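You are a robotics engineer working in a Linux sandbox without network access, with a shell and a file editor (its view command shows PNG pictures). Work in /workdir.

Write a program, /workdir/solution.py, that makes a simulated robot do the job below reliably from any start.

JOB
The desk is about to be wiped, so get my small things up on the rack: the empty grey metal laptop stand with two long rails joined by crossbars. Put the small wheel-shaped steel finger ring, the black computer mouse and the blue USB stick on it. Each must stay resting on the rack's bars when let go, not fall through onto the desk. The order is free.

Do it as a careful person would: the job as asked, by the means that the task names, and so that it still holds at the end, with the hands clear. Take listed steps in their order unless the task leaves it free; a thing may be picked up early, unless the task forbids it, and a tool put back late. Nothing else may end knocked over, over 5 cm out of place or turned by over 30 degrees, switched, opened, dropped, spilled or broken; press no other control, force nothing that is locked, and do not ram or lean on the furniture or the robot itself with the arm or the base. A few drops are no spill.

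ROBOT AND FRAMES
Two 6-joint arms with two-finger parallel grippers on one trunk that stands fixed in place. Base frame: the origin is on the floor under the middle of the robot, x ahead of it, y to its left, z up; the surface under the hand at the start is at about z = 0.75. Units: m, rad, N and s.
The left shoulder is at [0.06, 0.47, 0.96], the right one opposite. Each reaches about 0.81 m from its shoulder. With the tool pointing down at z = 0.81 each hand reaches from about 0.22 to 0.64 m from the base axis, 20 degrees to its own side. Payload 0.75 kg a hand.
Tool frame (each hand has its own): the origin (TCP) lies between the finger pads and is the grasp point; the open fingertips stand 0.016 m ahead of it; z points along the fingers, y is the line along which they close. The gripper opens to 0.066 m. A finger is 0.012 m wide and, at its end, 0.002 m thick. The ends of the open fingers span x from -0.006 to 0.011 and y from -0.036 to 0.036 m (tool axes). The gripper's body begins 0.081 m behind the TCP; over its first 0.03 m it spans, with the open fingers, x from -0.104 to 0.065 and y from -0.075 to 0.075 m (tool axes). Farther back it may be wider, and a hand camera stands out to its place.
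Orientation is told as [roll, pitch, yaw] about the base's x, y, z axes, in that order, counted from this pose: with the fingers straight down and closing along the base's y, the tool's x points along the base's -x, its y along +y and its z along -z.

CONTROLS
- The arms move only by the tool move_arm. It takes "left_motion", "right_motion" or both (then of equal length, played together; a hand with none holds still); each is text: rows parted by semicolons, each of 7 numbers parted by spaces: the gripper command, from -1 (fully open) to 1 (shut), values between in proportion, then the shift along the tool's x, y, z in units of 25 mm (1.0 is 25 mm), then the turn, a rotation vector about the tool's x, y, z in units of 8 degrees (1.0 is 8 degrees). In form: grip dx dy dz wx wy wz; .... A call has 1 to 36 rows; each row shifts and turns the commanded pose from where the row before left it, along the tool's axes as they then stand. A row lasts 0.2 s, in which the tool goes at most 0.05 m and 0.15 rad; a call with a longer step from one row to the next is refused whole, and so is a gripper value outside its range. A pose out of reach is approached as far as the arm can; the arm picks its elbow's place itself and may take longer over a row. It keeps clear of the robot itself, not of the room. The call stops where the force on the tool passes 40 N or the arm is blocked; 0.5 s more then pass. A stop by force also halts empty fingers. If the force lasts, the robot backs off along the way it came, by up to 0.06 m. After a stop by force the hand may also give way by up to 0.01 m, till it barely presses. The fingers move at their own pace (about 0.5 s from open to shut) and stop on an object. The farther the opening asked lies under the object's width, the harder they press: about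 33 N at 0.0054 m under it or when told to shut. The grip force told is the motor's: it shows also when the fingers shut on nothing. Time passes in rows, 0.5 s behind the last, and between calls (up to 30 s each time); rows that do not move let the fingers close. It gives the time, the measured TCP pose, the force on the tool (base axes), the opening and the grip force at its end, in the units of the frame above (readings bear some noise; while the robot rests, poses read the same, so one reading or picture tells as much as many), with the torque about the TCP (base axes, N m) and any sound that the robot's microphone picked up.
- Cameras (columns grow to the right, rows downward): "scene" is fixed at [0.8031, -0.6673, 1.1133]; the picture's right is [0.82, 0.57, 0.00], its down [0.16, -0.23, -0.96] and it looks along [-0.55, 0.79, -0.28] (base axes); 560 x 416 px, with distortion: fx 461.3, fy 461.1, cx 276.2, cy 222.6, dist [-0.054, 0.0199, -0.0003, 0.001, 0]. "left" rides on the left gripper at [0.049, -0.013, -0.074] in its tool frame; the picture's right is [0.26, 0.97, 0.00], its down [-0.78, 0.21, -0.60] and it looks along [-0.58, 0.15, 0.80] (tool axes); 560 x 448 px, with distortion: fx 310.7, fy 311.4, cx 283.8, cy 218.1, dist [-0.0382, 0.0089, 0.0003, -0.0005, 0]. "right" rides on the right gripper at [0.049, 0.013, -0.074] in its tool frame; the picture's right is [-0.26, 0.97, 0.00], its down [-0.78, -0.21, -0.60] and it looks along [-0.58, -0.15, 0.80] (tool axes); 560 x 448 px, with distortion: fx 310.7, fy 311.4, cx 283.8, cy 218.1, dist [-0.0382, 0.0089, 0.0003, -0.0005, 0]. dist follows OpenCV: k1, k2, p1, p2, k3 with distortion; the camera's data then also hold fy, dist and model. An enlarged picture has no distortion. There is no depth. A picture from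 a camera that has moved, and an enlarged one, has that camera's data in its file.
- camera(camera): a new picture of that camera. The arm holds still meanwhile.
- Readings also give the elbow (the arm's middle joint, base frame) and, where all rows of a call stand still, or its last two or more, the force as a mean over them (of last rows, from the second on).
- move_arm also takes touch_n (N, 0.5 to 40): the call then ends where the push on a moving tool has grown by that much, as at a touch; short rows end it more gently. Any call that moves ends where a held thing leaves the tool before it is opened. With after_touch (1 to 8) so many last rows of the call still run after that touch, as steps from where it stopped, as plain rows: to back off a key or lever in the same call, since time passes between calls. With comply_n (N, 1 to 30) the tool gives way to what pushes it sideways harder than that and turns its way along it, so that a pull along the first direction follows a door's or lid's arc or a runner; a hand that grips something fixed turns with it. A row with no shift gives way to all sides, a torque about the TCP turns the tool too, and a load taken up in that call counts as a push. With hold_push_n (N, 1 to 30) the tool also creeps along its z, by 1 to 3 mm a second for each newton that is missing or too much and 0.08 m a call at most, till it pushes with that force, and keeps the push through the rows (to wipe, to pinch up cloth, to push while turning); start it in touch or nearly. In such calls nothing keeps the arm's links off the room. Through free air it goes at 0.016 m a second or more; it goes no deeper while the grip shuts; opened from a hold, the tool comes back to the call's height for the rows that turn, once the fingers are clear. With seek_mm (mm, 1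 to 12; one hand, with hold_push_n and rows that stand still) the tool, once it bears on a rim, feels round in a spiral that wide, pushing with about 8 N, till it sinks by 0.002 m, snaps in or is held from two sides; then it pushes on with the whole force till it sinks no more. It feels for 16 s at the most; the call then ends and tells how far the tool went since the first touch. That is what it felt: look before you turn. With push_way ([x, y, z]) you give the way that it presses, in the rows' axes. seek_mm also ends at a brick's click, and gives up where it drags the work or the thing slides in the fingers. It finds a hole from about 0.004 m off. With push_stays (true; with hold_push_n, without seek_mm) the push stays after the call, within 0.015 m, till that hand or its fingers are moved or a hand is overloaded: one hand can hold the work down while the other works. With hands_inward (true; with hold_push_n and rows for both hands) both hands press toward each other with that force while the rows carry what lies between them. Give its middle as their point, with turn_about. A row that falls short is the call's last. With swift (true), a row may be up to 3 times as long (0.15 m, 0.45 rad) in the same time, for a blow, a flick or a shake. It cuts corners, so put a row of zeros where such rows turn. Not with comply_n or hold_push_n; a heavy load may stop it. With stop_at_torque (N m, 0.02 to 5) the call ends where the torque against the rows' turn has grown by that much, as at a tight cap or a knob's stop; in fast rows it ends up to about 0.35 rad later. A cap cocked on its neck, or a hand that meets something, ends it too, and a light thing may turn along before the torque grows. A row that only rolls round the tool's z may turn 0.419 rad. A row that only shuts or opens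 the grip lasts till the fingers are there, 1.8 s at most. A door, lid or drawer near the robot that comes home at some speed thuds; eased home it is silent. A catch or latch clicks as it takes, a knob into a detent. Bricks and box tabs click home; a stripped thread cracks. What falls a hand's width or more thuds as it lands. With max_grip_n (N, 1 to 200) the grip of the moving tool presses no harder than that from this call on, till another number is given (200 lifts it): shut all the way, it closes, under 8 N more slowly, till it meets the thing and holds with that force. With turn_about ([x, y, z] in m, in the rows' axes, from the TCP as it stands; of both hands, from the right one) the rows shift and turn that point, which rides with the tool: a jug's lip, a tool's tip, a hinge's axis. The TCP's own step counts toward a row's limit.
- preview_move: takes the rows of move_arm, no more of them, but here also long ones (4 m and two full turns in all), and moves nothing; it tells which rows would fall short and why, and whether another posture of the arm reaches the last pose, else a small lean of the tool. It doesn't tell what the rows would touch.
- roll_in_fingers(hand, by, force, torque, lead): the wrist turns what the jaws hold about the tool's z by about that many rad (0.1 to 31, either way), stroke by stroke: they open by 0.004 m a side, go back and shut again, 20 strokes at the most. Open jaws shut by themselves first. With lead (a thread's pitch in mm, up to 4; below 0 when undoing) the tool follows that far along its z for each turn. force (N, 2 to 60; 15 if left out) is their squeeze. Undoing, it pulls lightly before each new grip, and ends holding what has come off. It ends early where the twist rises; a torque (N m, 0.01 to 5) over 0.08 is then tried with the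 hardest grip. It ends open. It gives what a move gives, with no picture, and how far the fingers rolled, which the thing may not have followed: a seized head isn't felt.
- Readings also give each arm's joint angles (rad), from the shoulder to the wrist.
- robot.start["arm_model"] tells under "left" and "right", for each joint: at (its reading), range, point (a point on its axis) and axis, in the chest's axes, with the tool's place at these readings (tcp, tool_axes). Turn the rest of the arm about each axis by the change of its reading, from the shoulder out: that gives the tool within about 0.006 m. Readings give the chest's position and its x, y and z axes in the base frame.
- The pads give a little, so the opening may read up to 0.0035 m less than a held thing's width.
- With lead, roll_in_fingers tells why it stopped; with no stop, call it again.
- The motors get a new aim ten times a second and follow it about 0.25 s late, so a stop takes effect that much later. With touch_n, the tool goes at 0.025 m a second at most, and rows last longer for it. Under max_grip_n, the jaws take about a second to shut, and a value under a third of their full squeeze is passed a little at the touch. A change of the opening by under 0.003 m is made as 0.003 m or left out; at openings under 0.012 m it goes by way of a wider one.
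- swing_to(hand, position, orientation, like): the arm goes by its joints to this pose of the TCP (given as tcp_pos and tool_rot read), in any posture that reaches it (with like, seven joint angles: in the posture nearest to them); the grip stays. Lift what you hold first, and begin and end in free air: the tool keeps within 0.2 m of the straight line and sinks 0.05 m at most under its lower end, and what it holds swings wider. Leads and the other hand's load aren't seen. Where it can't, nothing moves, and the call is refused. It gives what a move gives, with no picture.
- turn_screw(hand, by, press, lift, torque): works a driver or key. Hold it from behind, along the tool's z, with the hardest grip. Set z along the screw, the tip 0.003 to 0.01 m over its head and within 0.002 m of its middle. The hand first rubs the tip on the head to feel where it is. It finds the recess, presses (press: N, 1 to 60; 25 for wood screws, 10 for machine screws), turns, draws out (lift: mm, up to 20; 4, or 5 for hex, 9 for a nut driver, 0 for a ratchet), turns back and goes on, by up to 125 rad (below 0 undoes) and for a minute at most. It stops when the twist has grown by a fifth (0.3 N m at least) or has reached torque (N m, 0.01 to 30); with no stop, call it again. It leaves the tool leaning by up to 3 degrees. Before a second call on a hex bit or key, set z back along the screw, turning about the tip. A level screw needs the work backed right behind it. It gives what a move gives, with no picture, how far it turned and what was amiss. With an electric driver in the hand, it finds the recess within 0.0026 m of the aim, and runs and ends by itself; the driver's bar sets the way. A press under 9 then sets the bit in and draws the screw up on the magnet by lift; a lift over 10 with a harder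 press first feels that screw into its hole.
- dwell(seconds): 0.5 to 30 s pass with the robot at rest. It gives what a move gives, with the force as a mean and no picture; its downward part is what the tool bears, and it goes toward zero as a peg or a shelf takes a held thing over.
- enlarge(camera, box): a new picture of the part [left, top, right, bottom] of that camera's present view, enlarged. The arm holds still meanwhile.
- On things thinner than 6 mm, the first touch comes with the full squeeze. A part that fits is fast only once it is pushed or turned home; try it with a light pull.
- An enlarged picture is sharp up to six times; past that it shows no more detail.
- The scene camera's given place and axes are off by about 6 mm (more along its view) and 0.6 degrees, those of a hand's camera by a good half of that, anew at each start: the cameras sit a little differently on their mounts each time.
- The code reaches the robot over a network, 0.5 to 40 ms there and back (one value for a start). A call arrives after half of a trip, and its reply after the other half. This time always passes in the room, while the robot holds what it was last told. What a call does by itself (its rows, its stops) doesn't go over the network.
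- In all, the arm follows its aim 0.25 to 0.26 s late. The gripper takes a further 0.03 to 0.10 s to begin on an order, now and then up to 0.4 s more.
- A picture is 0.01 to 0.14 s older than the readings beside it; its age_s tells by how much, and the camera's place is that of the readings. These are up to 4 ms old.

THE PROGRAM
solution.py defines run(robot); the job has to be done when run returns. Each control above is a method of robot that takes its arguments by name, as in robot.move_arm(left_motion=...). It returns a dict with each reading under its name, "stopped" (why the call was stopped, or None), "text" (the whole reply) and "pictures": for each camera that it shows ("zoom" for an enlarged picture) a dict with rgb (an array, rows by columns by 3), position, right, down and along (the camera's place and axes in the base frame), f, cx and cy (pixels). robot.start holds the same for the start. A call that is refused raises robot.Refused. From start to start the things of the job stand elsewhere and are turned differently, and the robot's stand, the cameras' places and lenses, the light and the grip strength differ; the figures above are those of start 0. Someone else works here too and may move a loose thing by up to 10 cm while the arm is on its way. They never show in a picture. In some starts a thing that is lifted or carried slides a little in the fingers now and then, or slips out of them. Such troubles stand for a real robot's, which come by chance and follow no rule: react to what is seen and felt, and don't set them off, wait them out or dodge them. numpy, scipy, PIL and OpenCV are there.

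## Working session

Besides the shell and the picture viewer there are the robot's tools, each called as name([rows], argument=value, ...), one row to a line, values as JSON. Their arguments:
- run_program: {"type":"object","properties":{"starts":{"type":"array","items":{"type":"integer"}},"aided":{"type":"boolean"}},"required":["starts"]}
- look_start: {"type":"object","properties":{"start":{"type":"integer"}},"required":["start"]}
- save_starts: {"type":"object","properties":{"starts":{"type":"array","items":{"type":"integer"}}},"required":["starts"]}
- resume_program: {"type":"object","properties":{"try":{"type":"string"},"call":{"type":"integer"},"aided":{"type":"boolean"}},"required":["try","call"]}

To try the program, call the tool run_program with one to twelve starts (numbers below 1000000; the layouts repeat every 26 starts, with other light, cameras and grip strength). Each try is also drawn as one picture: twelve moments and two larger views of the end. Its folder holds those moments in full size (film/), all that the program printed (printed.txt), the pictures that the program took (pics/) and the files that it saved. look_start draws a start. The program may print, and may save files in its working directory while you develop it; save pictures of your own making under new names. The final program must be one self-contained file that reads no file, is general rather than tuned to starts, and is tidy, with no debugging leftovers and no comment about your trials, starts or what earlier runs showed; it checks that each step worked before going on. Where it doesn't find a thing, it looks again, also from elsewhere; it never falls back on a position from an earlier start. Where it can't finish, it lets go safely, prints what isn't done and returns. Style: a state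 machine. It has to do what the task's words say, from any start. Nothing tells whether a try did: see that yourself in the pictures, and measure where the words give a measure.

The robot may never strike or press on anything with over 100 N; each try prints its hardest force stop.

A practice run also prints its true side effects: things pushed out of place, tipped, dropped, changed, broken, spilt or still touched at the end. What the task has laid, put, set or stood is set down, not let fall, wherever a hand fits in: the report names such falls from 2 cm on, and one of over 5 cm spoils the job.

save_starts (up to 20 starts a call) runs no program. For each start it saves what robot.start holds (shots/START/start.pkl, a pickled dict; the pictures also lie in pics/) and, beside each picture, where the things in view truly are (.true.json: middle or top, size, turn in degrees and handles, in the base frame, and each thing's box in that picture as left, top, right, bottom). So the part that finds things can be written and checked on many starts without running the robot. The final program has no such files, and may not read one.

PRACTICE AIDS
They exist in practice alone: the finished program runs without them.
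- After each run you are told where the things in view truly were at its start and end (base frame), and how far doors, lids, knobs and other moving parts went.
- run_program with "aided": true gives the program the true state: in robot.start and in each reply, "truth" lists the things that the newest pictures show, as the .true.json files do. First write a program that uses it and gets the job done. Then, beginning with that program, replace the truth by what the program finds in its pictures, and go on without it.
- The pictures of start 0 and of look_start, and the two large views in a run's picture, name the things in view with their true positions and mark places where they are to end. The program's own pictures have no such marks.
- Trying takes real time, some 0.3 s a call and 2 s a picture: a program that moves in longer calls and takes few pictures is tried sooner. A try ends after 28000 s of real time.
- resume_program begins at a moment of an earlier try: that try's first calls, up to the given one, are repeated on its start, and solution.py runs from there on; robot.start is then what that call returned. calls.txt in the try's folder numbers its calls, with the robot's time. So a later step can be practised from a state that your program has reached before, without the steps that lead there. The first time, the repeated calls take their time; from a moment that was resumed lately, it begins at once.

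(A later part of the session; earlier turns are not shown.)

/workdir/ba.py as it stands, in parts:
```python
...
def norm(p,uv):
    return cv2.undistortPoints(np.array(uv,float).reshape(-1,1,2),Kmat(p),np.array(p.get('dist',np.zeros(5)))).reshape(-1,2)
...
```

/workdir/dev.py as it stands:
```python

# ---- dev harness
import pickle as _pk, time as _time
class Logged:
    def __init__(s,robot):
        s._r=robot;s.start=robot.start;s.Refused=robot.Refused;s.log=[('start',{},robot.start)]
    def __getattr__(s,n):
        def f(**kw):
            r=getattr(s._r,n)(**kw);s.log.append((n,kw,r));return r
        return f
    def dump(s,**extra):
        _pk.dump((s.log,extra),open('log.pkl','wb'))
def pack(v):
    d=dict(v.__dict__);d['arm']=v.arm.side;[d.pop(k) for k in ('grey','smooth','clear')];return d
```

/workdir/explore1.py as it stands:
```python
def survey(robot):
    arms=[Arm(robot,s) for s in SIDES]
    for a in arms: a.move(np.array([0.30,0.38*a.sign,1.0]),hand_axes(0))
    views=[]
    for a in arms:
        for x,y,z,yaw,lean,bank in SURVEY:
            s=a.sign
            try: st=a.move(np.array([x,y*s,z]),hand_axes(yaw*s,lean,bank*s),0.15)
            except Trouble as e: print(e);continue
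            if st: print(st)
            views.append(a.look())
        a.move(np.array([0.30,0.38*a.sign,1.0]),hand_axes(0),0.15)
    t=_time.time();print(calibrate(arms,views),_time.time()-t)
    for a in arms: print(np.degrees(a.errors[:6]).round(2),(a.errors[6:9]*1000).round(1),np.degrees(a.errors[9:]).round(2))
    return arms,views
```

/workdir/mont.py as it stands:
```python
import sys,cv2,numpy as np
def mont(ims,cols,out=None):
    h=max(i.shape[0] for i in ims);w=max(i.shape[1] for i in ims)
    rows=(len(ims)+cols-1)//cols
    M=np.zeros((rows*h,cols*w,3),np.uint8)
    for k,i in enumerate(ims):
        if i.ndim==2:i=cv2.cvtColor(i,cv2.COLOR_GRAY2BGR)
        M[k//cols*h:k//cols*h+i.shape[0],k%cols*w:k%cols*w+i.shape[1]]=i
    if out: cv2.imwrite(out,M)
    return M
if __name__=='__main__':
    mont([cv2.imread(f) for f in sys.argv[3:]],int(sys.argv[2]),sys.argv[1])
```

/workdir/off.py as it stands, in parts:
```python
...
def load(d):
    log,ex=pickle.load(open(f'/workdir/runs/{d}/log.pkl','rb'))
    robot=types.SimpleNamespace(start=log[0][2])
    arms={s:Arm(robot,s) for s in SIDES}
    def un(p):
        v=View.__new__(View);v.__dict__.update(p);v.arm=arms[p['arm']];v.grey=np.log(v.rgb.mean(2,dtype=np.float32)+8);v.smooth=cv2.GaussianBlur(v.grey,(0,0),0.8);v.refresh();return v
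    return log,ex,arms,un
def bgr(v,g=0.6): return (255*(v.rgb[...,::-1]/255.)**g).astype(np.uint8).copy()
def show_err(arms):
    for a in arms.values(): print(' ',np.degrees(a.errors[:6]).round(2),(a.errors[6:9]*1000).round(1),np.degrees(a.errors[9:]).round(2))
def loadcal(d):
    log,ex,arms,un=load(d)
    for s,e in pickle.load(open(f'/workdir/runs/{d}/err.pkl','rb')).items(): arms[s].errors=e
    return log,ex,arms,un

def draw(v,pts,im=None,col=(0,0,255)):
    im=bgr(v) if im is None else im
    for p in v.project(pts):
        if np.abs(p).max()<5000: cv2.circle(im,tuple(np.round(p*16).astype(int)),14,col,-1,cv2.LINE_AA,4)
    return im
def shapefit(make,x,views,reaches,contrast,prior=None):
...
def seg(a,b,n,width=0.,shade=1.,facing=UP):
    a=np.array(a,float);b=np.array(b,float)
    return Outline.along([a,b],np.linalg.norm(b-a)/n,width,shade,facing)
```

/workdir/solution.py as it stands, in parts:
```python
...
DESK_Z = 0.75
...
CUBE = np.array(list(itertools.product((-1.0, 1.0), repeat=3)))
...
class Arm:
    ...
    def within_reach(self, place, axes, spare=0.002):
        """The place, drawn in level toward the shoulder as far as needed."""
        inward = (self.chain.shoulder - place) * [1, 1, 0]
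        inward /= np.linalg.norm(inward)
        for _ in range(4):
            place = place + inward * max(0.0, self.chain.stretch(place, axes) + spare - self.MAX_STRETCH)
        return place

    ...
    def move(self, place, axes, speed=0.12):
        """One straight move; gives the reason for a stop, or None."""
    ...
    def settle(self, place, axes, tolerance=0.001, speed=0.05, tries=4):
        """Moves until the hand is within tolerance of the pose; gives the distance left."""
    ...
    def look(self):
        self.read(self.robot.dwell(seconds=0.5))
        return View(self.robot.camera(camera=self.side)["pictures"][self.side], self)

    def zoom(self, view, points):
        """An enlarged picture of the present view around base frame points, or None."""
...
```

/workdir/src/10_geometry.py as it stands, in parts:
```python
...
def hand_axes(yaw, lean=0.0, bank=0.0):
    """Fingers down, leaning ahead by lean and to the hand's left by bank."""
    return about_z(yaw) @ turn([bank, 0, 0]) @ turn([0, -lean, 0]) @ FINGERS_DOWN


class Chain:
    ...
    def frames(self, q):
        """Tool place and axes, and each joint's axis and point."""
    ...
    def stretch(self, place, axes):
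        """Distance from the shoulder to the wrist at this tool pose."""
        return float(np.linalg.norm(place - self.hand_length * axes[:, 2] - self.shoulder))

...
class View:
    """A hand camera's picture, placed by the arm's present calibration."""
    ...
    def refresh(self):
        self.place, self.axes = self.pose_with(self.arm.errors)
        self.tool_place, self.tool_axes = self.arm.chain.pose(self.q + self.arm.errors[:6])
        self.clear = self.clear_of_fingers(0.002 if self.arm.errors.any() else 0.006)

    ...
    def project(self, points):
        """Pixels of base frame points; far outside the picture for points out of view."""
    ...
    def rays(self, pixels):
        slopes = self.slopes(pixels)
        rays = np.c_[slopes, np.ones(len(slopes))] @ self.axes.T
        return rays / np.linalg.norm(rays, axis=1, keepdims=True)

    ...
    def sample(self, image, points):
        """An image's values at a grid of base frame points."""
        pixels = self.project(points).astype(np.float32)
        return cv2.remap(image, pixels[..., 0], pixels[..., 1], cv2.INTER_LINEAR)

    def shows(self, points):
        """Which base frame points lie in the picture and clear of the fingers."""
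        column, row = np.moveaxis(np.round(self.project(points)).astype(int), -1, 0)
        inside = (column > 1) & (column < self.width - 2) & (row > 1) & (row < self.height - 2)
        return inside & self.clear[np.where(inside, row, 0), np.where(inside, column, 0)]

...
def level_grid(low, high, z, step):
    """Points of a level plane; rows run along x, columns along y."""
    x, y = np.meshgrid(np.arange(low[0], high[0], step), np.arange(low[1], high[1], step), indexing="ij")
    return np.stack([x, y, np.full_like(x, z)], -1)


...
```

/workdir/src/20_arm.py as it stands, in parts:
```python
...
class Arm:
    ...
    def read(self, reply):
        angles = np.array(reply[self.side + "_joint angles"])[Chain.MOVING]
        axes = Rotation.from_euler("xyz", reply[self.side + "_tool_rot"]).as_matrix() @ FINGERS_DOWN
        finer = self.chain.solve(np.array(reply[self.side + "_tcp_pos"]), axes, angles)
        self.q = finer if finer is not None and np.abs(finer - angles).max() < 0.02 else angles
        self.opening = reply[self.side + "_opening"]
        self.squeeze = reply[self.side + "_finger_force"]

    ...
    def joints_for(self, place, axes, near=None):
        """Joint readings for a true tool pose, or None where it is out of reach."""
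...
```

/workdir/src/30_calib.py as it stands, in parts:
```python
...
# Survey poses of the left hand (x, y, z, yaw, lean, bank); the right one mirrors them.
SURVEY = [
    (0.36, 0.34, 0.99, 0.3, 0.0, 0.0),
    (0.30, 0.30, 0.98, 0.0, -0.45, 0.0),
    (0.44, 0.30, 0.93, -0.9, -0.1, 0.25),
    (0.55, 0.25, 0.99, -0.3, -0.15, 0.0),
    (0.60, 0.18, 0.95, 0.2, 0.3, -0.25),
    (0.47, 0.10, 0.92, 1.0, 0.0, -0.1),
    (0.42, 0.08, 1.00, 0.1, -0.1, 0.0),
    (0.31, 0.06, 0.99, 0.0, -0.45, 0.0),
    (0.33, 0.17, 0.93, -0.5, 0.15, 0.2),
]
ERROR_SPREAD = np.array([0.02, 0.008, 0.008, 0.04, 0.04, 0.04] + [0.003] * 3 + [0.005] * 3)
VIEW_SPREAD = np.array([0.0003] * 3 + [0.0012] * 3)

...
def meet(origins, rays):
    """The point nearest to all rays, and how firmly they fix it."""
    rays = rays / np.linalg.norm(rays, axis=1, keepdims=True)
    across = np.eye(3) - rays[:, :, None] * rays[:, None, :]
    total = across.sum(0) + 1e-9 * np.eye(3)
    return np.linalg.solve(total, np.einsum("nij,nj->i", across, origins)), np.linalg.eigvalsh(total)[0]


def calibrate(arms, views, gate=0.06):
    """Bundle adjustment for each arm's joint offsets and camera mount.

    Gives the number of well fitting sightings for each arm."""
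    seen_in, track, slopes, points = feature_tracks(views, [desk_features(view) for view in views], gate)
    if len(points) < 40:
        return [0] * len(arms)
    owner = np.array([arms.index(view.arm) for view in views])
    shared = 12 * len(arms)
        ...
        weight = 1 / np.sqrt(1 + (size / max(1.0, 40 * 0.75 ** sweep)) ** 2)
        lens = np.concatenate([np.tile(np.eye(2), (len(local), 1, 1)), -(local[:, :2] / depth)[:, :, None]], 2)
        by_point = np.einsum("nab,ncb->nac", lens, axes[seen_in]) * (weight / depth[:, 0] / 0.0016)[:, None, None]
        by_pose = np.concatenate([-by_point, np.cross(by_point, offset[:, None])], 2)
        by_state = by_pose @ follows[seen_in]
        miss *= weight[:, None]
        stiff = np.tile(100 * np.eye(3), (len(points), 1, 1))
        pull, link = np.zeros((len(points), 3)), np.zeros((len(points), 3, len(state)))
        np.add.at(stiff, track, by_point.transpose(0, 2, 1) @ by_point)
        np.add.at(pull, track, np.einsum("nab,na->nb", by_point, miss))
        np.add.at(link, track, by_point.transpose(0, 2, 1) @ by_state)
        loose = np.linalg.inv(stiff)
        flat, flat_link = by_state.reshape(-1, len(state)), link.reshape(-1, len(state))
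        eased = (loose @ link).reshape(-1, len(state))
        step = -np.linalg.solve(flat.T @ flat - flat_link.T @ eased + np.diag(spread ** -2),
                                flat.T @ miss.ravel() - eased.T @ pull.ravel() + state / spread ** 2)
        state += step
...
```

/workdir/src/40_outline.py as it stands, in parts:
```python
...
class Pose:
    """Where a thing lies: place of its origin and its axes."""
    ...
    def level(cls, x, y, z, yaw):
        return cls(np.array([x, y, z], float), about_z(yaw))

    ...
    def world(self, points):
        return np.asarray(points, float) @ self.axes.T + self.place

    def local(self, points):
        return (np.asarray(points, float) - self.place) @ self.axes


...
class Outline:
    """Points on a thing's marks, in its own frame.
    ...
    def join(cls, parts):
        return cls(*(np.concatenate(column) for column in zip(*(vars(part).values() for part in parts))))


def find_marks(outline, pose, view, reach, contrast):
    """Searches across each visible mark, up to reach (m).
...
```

View /workdir/v/a.png

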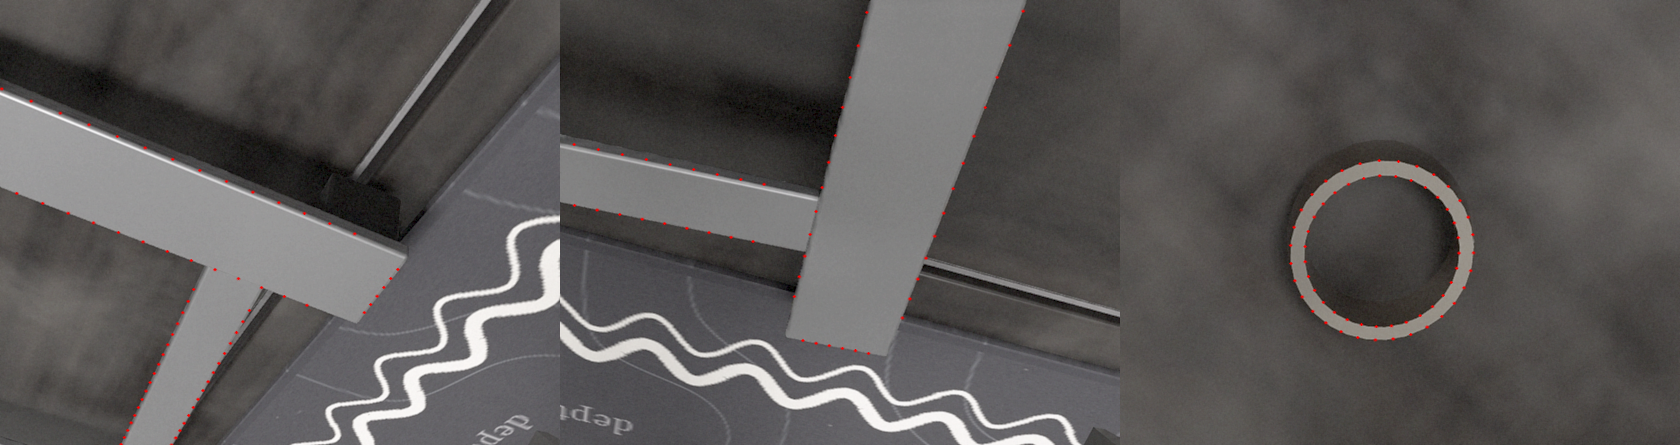

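```bash
cd /workdir; python3 - <<'E'
s=open('src/30_calib.py').read()
s=s.replace('''        np.add.at(stiff, track,''','''        if sweep >= 18:
            on_desk = (np.abs(points[:, 2] - desk_level(points[:, 2])) < 0.0015) / 0.001 ** 2
            stiff[:, 2, 2] += on_desk
            pull[:, 2] += on_desk * (points[:, 2] - DESK_Z)
        np.add.at(stiff, track,''')
s=s.replace('''def calibrate(''','''def desk_level(heights):
    """The lowest height at which features crowd."""
    levels = DESK_Z + np.arange(-0.015, 0.015, 0.0002)
    crowd = np.exp(-0.5 * ((heights - levels[:, None]) / 0.0009) ** 2).sum(1)
    peaks = (crowd == ndimage.maximum_filter1d(crowd, 21)) & (crowd >= 0.35 * crowd.max())
    return levels[peaks.argmax()]


def calibrate(''')
open('src/30_calib.py','w').write(s)
E
cat > t.py <<'E'
from off import *
log,ex,arms,un=load('007_start19')
V=[un(p) for p in ex['views']]
for VV,g in ((V,0.06),(V,0.02),(V+[un(p) for t,p in ex['more'] if t[-2:]!='_z' and t!='fing'],0.02)):
    for v in VV: v.refresh()
    t=time.time();print(calibrate(list(arms.values()),VV,g),time.time()-t);show_err(arms)
    X,ok,n,med,vs=calibrate.debug;print(len(X),med,vs.std(0)*1000)
    print(np.histogram(X[ok>0.9,2],np.arange(0.742,0.76,0.001))[0])
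pickle.dump({s:a.errors for s,a in arms.items()},open('runs/007_start19/err.pkl','wb'))
Z=[un(p) for t,p in ex['more'] if t=='mouse_z']
mp=Pose.level(0.532,0.284,0.753,np.radians(173))
st=0.0005
xs=np.arange(-0.068,0.068,st);ys=np.arange(-0.036,0.036,st);zs=np.arange(0.0,0.044,st)
G=np.stack(np.meshgrid(xs,ys,zs,indexing='ij'),-1);W=mp.world(G).reshape(len(xs),-1,3)
from scipy.ndimage import grey_closing,grey_opening
out=[]
for kind in range(3):
    A=[]
    for v in Z:
        g=cv2.GaussianBlur(v.grey,(0,0),1.0)
        k=cv2.getStructuringElement(cv2.MORPH_ELLIPSE,(11,11))
        if kind==0: r=np.clip((cv2.morphologyEx(g,cv2.MORPH_CLOSE,k)-g)/0.3,0,1)
        if kind==1: r=np.clip((g-cv2.morphologyEx(g,cv2.MORPH_OPEN,k))/0.25,0,1)
        if kind==2:
            f=v.rgb.astype(np.float32);r=np.clip((np.minimum(f[...,1],f[...,2])-f[...,0])/30,0,1)
        A.append(v.sample(cv2.GaussianBlur(r,(0,0),1.0),W))
    out.append(np.sort(np.array(A),0)[2:].mean(0).reshape(G.shape[:3]))
pickle.dump((xs,ys,zs,out),open('vox.pkl','wb'))
ims=[]
for o in out:
    o=o[:,:,20:]
    top=cv2.applyColorMap((o.argmax(2)*255/o.shape[2]).astype(np.uint8),cv2.COLORMAP_JET)*np.clip(o.max(2)*1.6,0,1)[...,None]**2
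    side=np.repeat(np.clip(o.max(1)*1.6,0,1)[...,None]**2*255,3,2)
    ims.append(cv2.resize(np.concatenate([top,side],1).astype(np.uint8),None,fx=2.6,fy=2.6))
mont(ims,3,'v/a.png')
E
python3 t.py
```

```text
[170, 928] 8.584470272064209
  [ 0.87 -0.04 -0.11 -2.13 -0.53  1.86] [ 1.  -2.1  0.5] [-0.13  0.09 -0.02]
  [-0.79 -0.05 -0.15  1.46  0.81 -2.29] [ 3.3  4.3 -5. ] [-0.4  -0.44 -0.06]
362 0.45404655839765423 [0.0381 0.0571 0.0526 0.337  0.1975 0.2214]
[  0   0   0   1   0   3   4 108 108   7   8   4  18  26   2   0   0   0]
[412, 1328] 8.981942176818848
  [ 0.95  0.    0.01 -2.11 -0.64  1.86] [ 1.1 -2.3  0.9] [-0.19  0.13 -0.01]
  [-0.72 -0.03 -0.14  1.48  0.81 -2.3 ] [ 3.3  4.2 -5. ] [-0.41 -0.47 -0.06]
546 0.45521347174506077 [0.0717 0.0993 0.0976 0.5286 0.3021 0.3239]
[  0   0   0   1   0   0   4 159 158   8  46  24  20   8   1   1   2   0]
[2677, 1914] 33.06553292274475
  [ 0.98  0.22 -0.36 -2.2  -0.38  1.87] [ 1.2 -2.1  1.5] [-0.05  0.06 -0.02]
  [-0.83  0.1  -0.32  1.46  0.86 -2.31] [ 3.4  4.2 -5.3] [-0.44 -0.46 -0.06]
1339 0.5441010886703321 [0.1025 0.0947 0.115  0.5139 0.4038 0.341 ]
[  0   0   0   2   0   3   8 236 217  10  58 160  18  10   5   6   0   4]
```

View /workdir/v/a.png

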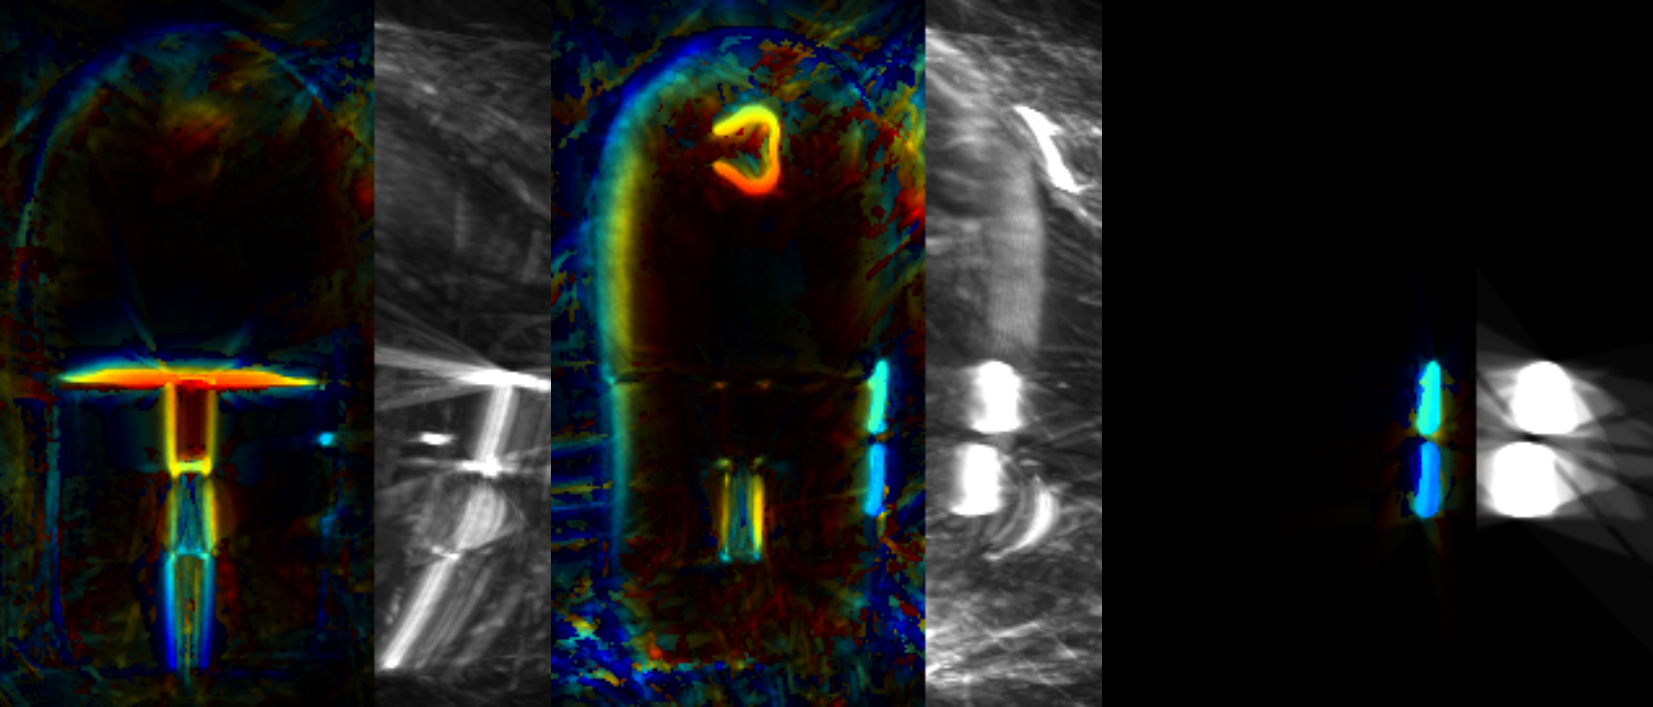

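```bash
cd /workdir; cat > t.py <<'E'
from off import *
np.set_printoptions(precision=1)
log,ex,arms,un=loadcal('007_start19')
Z=[un(p) for t,p in ex['more'] if t=='mouse_z']
mp=Pose.level(0.532,0.284,0.753,np.radians(173))
xs,ys,zs,out=pickle.load(open('vox.pkl','rb'))
G=np.stack(np.meshgrid(xs,ys,zs,indexing='ij'),-1)
o=out[1]*(abs(G[...,0]+0.039)<0.011)*(abs(G[...,1]-0.002)<0.009)*(G[...,2]>0.022)
k=o>0.6*o.max();P=G[k];w=o[k]**4
c=np.array([-0.039,0.002]);ang=np.arctan2(P[:,0]-c[0],P[:,1]-c[1])
logo=np.array([np.average(P[abs(ang-a)<0.12],0,w[abs(ang-a)<0.12]) for a in np.linspace(-2.35,2.35,13)])
o=out[0]*(abs(G[...,0]-0.0045)<0.003)*(G[...,2]>0.02)
seam=np.array([G[:,j][np.unravel_index(o[:,j].argmax(),o[:,j].shape)] for j in np.searchsorted(ys,[-0.022,-0.016,-0.009,0,0.009,0.016,0.022])])
walls=[]
for s in(-1,1):
    o=out[0]*(abs(G[...,1]-s*0.004)<0.0025)*(G[...,2]>0.008)
    walls.append(np.array([G[i][np.unravel_index(o[i].argmax(),o[i].shape)] for i in np.searchsorted(xs,[0.008,0.019,0.042,0.05,0.057])]))
print(logo.T*1000,seam.T*1000,walls[0].T*1000,walls[1].T*1000,sep='\n')
# cyan centroids
B=[[],[]]
for v in Z:
    f=v.rgb.astype(np.float32);r=((np.minimum(f[...,1],f[...,2])-f[...,0])>0.2*f[...,1]+3)
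    n,lab,st,cen=cv2.connectedComponentsWithStats(r.astype(np.uint8))
    for b,g in zip(B,([0.008,0.027,0.023],[0.024,0.027,0.02])):
        d=np.linalg.norm(cen-v.project(mp.world(g)),axis=1)+(st[:,4]<150)*999;i=d[1:].argmin()+1
        if d[i]<25: b.append((v.place,v.rays(cen[i])[0]))
for b in B:
    O,R=map(np.array,zip(*b));p=meet(O,R)[0];print(mp.local(p)*1000,np.linalg.norm(np.cross(p-O,R),axis=1)*1000)
def poly(C,n,**kw):
    return Outline.join([seg(a,b,n,**kw) for a,b in zip(C[:-1],C[1:])])
def make(x):
    x=x.reshape(-1,3);lg,sm,w0,w1=x[:13],x[13:20],x[20:25],x[25:]
    parts=[poly(lg,2,width=0.0006,facing=np.array([-0.5,0,0.87])),poly(sm,4,width=0.001,shade=-1,facing=np.array([0.1,0,0.99]))]
    for s,w in((-1,w0),(1,w1)):
        f=np.array([0,-s*0.99,0.14]);parts+=[poly(w[:2],5,width=0.0007,shade=-1,facing=f),poly(w[2:],4,width=0.0007,shade=-1,facing=f)]
    return Outline.join(parts),mp
x=shapefit(make,np.r_[logo,seam,walls[0],walls[1]].ravel(),Z,[0.0015,0.001,0.0007],0.04,prior=0.0005)
print(x.reshape(-1,3).T*1000);pickle.dump(x,open('mouse_marks.pkl','wb'))
o,p=make(x);ims=[]
for v in [Z[i] for i in(0,1,3,5,9,11)]:
    i=find_marks(o,p,v,0.001,0.04)[0];ims.append(draw(v,p.world(o.points[i])))
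mont(ims,3,'v/a.png')
E
python3 t.py
```

```text
[[-43.6 -44.9 -46.4 -46.  -43.8 -41.  -39.  -37.  -34.5 -32.6 -32.5 -33.9 -35. ]
 [ -2.6  -0.4   2.    4.9   6.7   6.6   6.6   6.7   6.4   4.6   2.   -0.2  -1.9]
 [ 32.   31.5  30.   30.7  31.4  32.9  33.9  34.7  35.6  36.9  37.   36.6  36.2]]
[[  4.5   4.5   4.5   4.5   4.5   4.5   5.5]
 [-22.  -16.   -9.    0.    9.   16.   22. ]
 [ 29.   33.5  36.   34.   36.   34.5  31. ]]
[[ 8.  19.  42.  50.  57. ]
 [-3.  -3.  -3.5 -3.5 -3.5]
 [35.  32.  22.5 18.5 14. ]]
[[ 8.  19.  42.  50.  57. ]
 [ 4.   4.   4.   3.5  3. ]
 [35.5 32.5 22.  19.  15.5]]
[ 8.9 26.9 22.9] [0.2 0.4 0.3 0.3 0.5 0.1 0.3 0.1 0.4 0.3 0.3]
[24.4 26.6 19. ] [0.2 0.4 0.3 0.2 0.8 0.2 0.3 0.2 0.7 0.4 0.6]
median miss mm 0.08948283510249021 752
[[-43.6 -44.9 -46.7 -46.3 -44.  -41.  -39.  -36.9 -34.4 -32.4 -32.4 -33.9 -35.2   4.6   4.7   4.7   4.3   4.8   5.1   5.3   8.   19.   41.9  49.9  57.    8.   18.9  42.1  49.9  56.9]
 [ -2.6  -0.5   2.    5.3   6.9   6.6   6.5   6.8   6.5   4.5   2.1  -0.1  -1.8 -22.2 -16.6  -8.8   0.2   9.   16.   22.1  -3.2  -3.2  -3.6  -3.7  -3.6   4.2   4.1   4.    3.6   3.3]
 [ 31.9  31.1  30.2  30.5  31.4  32.9  34.   34.8  35.6  36.7  37.1  36.5  36.1  29.3  33.9  36.4  33.9  36.6  34.7  31.1  34.9  31.9  22.4  18.2  14.   35.3  32.1  22.2  18.8  14.8]]
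```

View /workdir/v/a.png

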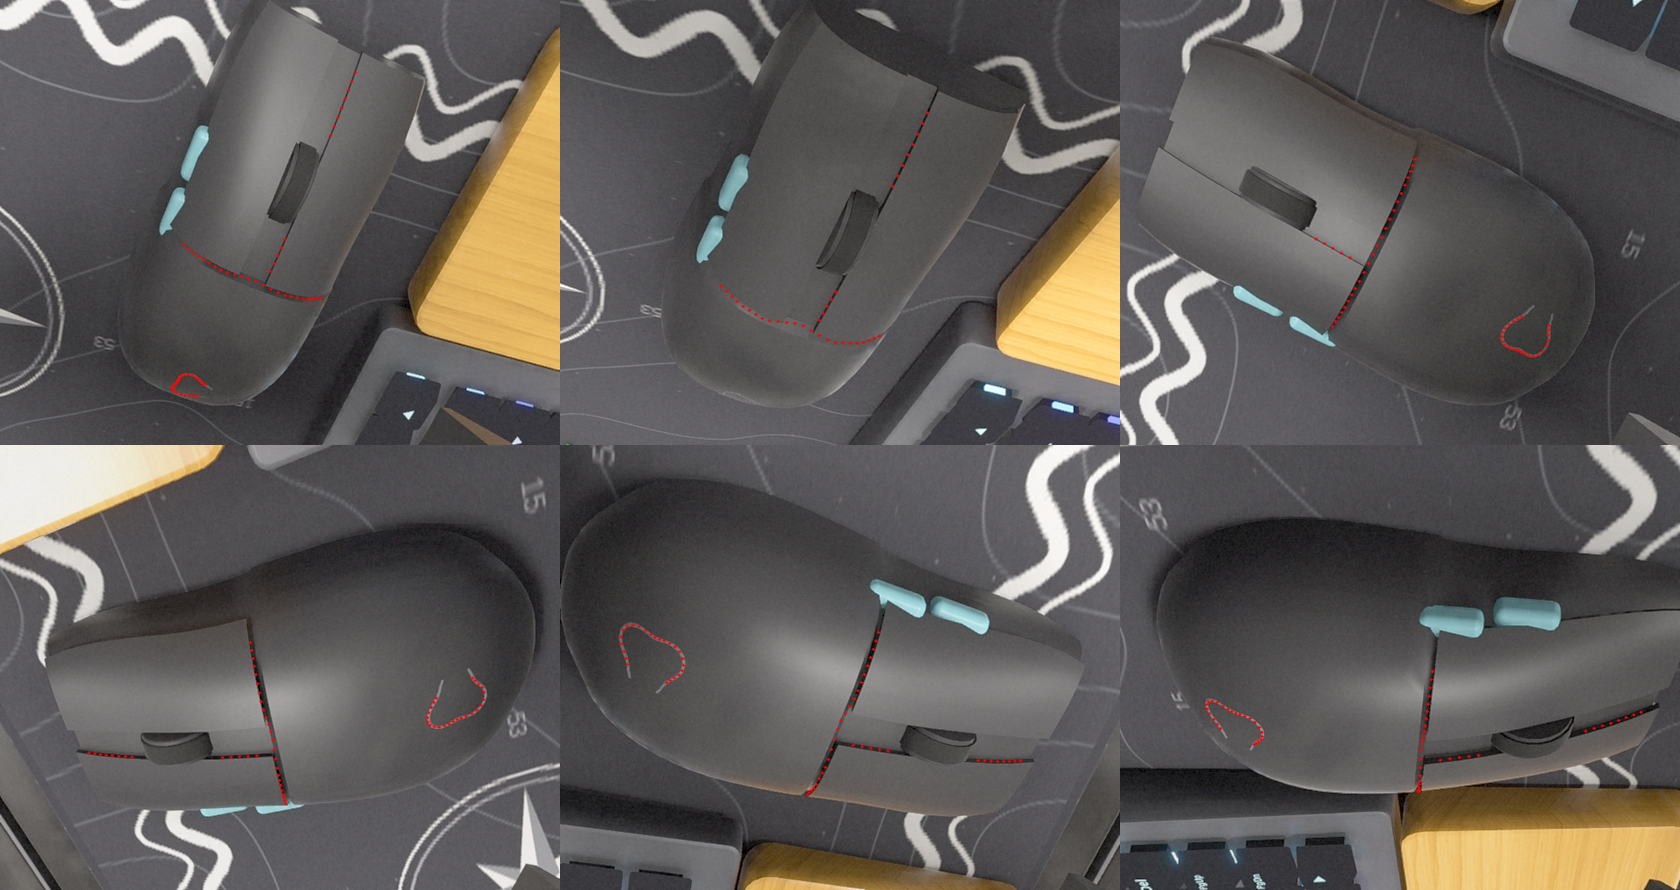

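```bash
cd /workdir; cat > t.py <<'E'
from off import *
log,ex,arms,un=loadcal('007_start19')
V=[un(p) for p in ex['views']]
ims=[]
for v in (V[1],V[5]):
    im=bgr(v)
    for x,z,col in ((0.2,0.833,(0,0,255)),(0.22,0.833,(0,255,0)),(0.22,0.79,(255,255,0))):
        draw(v,[[x,y,z] for y in np.arange(-0.4,0.7,0.01)],im,col)
    ims.append(im)
for i in (1,):
    s=pickle.load(open(f'shots/{i}/start.pkl','rb'));p=s['pictures']['scene'];v=View.__new__(View)
    v.rgb=p['rgb'];v.place=p['position'];v.axes=np.array([p['right'],p['down'],p['along']]).T;v.focal=np.array([p['f'],p['fy']]);v.centre=np.array([p['cx'],p['cy']]);v.dist=p['dist']
    im=bgr(v)
    for x,z,col in ((0.2,0.833,(0,0,255)),(0.22,0.833,(0,255,0)),(0.22,0.79,(255,255,0))):
        draw(v,[[x,y,z] for y in np.arange(-0.6,0.7,0.01)],im,col)
    ims.append(im)
mont(ims,3,'v/a.png')
E
python3 t.py
cat > plan_survey.py <<'E'
from off import *
log,ex,arms,un=loadcal('007_start19')
arm=arms['left'];arm.errors=np.zeros(12);arm.errors[0]=1e-9
v=un(ex['views'][0]);ch=arm.chain
rng=np.random.default_rng(0)
G=level_grid([0.23,-0.16],[0.76,0.5],0.75,0.025).reshape(-1,3)
need=(G[:,1]>-0.06)&(G[:,1]<0.47)&((G[:,0]<0.56)|(G[:,1]<0.36))
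def follows(q,place):
    _,tool,A,P=ch.frames(q);F=np.zeros((6,12))
    F[:3]=np.c_[np.cross(A,place-P).T,tool,np.zeros((3,3))];F[3:]=np.c_[A.T,np.zeros((3,3)),tool];return F
C=[];q0=np.array([0.4,0.2,1.5,0,1.4,0.4])
while len(C)<1500:
    c=np.round(rng.uniform([0.27,0.0,0.91,-1.2,-0.55,-0.3],[0.58,0.42,1.02,1.1,0.2,0.3])/[0.01,0.01,0.01,0.1,0.05,0.05])*[0.01,0.01,0.01,0.1,0.05,0.05]
    ax=hand_axes(*c[3:])
    if ch.stretch(c[:3],ax)>0.565: continue
    q=arm.joints_for(c[:3],ax,q0)
    if q is None or abs(q[3])>0.8 or not 0.6<q[4]<2.05: continue
    v.q=q;v.refresh();off=G-v.place;d=np.linalg.norm(off,axis=1)
    vis=v.shows(G)&(-off[:,2]/d>0.62)
    loc=off@v.axes;lens=np.concatenate([np.tile(np.eye(2),(len(G),1,1)),-(loc[:,:2]/loc[:,2:])[:,:,None]],2)
    bp=np.einsum('nab,cb->nac',lens,v.axes)/loc[:,2,None,None]/0.003*vis[:,None,None]
    C.append(dict(c=c,vis=vis,cov=vis&(-off[:,2]/d>0.74),bp=bp,bs=np.concatenate([-bp,np.cross(bp,off[:,None])],2),F=follows(q,v.place)))
W=[]
for p,o in (([0.3,0.3,0.77],(0,0,0)),([0.36,0.1,0.785],(-0.7,0.1,0)),([0.66,0.17,0.77],(0.3,0.6,0)),([0.4,0.25,0.77],(0.8,0,0))):
    ax=hand_axes(*o);q=arm.joints_for(np.array(p),ax,q0)
    if q is None: continue
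    Ft=follows(q,np.array(p))[:3];Ft[:,6:]=0
    q2=arm.joints_for(np.array(p)+[-0.02,0,0.07],ax,q0);Fc=follows(q2,np.array(p))[:3]
    v.q=q2;v.refresh();Fc=follows(q2,v.place);Fc=Fc[:3]+np.cross(Fc[3:].T,np.array(p)-v.place).T
    W+=[Ft-Fc,Ft[2:]]
W=np.vstack(W)
def cost(S,show=False):
    n=len(S);cnt=sum(C[i]['vis'].astype(int) for i in S);use=cnt>=3
    stiff=np.tile(100*np.eye(3),(use.sum(),1,1));stiff[G[use,0]<0.5,2,2]+=1/0.002**2;link=np.zeros((use.sum(),3,6*n));H=np.zeros((6*n,6*n));T=np.zeros((6*n,12+6*n))
    for k,i in enumerate(S):
        bp,bs=C[i]['bp'][use],C[i]['bs'][use];stiff+=bp.transpose(0,2,1)@bp;link[:,:,6*k:6*k+6]=bp.transpose(0,2,1)@bs;b=bs.reshape(-1,6);H[6*k:6*k+6,6*k:6*k+6]=b.T@b
        T[6*k:6*k+6,:12]=C[i]['F']
    T[:,12:]=np.eye(6*n);H-=link.reshape(-1,6*n).T@(np.linalg.inv(stiff)@link).reshape(-1,6*n)
    cov=np.linalg.inv(T.T@H@T+np.diag(np.r_[ERROR_SPREAD,np.tile(VIEW_SPREAD,n)]**-2))[:12,:12]
    e=np.sqrt(np.mean(np.diag(W@cov@W.T)))*1000;cv=sum(C[i]['cov'].astype(int) for i in S)[need]
    if show: print(e,(cv==0).mean(),(cv<2).mean(),use.mean(),np.degrees(np.sqrt(np.diag(cov)[:6])),np.sqrt(np.diag(cov)[6:9])*1000)
    return e+4*(cv==0).mean()+1.5*(cv<2).mean()+0.5*(cnt[need]<4).mean()
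S=list(rng.choice(len(C),10));best=cost(S)
for it in range(12000):
    T=list(S);T[rng.integers(10)]=rng.integers(len(C));c=cost(T)
    if c<best: S,best=T,c
cost(S,True)
P=np.array([C[i]['c'] for i in S]);w=np.array([1,1,1,0.2,0.2,0.2]);home=np.array([0.3,0.38,1,0,0,0])
o=list(range(10));L=lambda o:np.linalg.norm(np.diff(np.r_[[home],P[o],[home]]*w,axis=0),axis=1).sum()
for it in range(5000):
    a,b=sorted(rng.choice(11,2,False));t=o[:a]+o[a:b][::-1]+o[b:]
    if L(t)<L(o):o=t
for c in P[o]: print('    (%.2f, %.2f, %.2f, %.1f, %.2f, %.2f),'%tuple(c))
E
OMP_NUM_THREADS=1 python3 plan_survey.py
```

```text
0.3471630938810429 0.011848341232227487 0.07345971563981042 0.7356902356902357 [0.4784 0.097  0.1361 0.0475 0.0869 0.2885] [0.2882 0.3421 0.3931]
    (0.37, 0.40, 0.98, 0.8, -0.50, -0.30),
    (0.32, 0.08, 1.02, 1.0, -0.40, 0.25),
    (0.44, 0.08, 0.99, 1.0, -0.35, -0.25),
    (0.49, 0.15, 1.00, 1.1, -0.20, -0.15),
    (0.57, 0.25, 1.00, 0.4, 0.15, -0.25),
    (0.52, 0.19, 1.01, 0.2, 0.05, -0.20),
    (0.30, 0.09, 0.93, -1.0, 0.20, 0.15),
    (0.28, 0.16, 1.01, -0.9, -0.55, -0.00),
    (0.36, 0.32, 1.02, -1.1, -0.35, -0.10),
    (0.40, 0.32, 1.01, -0.2, -0.50, -0.30),
```

View /workdir/v/a.png

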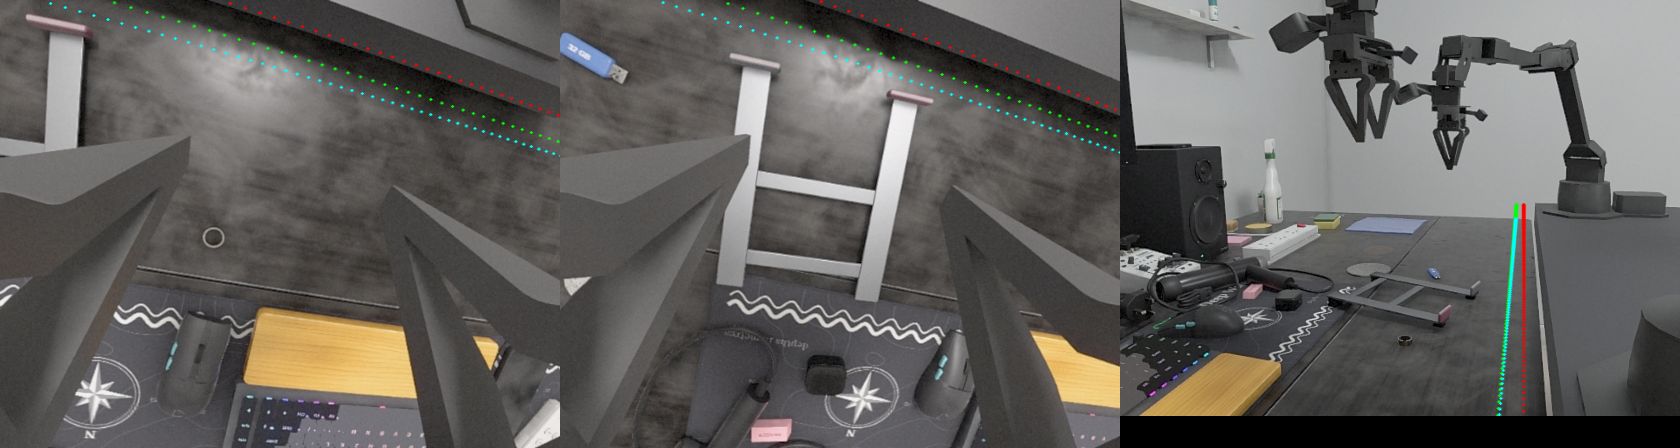

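```bash
cd /workdir; python3 - <<'E'
s=open('src/30_calib.py').read()
a=s.index('SURVEY = [');b=s.index('ERROR_SPREAD')
s=s[:a]+'''SURVEY = [
    (0.37, 0.40, 0.98, 0.8, -0.50, -0.30),
    (0.32, 0.08, 1.02, 1.0, -0.40, 0.25),
    (0.44, 0.08, 0.99, 1.0, -0.35, -0.25),
    (0.49, 0.15, 1.00, 1.1, -0.20, -0.15),
    (0.57, 0.25, 1.00, 0.4, 0.15, -0.25),
    (0.52, 0.19, 1.01, 0.2, 0.05, -0.20),
    (0.30, 0.09, 0.93, -1.0, 0.20, 0.15),
    (0.28, 0.16, 1.01, -0.9, -0.55, 0.00),
    (0.36, 0.32, 1.02, -1.1, -0.35, -0.10),
    (0.40, 0.32, 1.01, -0.2, -0.50, -0.30),
]
'''+s[b:]
s=s.replace('''def calibrate(arms, views, gate=0.06):''','''def calibrate(arms, views, gate):''')
open('src/30_calib.py','w').write(s)
s=open('explore1.py').read()
s=s.replace("print(calibrate(arms,views),_time.time()-t)","print(calibrate(arms,views,0.06),calibrate(arms,views,0.02),_time.time()-t)")
open('explore1.py','w').write(s)
E
cat src/[1234]*.py dev.py explore1.py > solution.py; cat >> solution.py <<'E'
def run(robot):
    robot=Logged(robot);more=[];views=[];arms=[]
    try:
        arms,views=survey(robot)
        T={t['name']:t for t in robot.start['truth']}
        L,R=arms
        def shot(a,target,yaw,lean,dist,rad,tag,bank=0):
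            ax=hand_axes(yaw,lean,bank)
            cam=np.array([0.049,-0.013*a.sign,-0.074]);d=np.array([-0.3,0.13*a.sign,0.95]);d/=np.linalg.norm(d)
            p=target-ax@(cam+d*dist)
            p[2]=max(p[2],0.83);p=a.within_reach(p,ax,0.01)
            try:
                a.move(np.maximum(p,[-9,-9,0.88]),ax);e=a.settle(p,ax,0.003)
            except Trouble as e: print(tag,e);return
            v=a.look();more.append((tag,v));z=a.zoom(v,target+CUBE*rad)
            if z: more.append((tag+'_z',z))
        m=np.array(T['computer mouse']['centre'])
        for yaw,lean in [(-0.2,0.3),(0.3,0.55)]: shot(L,m,yaw,lean,0.2,[0.06,0.04,0.015],'mouse')
        m=np.array(T['steel finger ring']['centre'])
        for yaw,lean in [(-0.3,0.0)]: shot(L,m,yaw,lean,0.17,0.02,'ring')
        L.move(np.array([0.3,0.38,1.0]),hand_axes(0))
        m=np.array(T['usb stick']['centre'])
        for yaw,lean in [(0.3,0.0)]: shot(R,m,yaw,lean,0.17,[0.035,0.035,0.005],'usb')
    finally:
        robot.dump(views=[pack(v) for v in views],more=[(t,pack(v)) for t,v in more],err={a.side:a.errors for a in arms})
E
```

```text
(no output)
```

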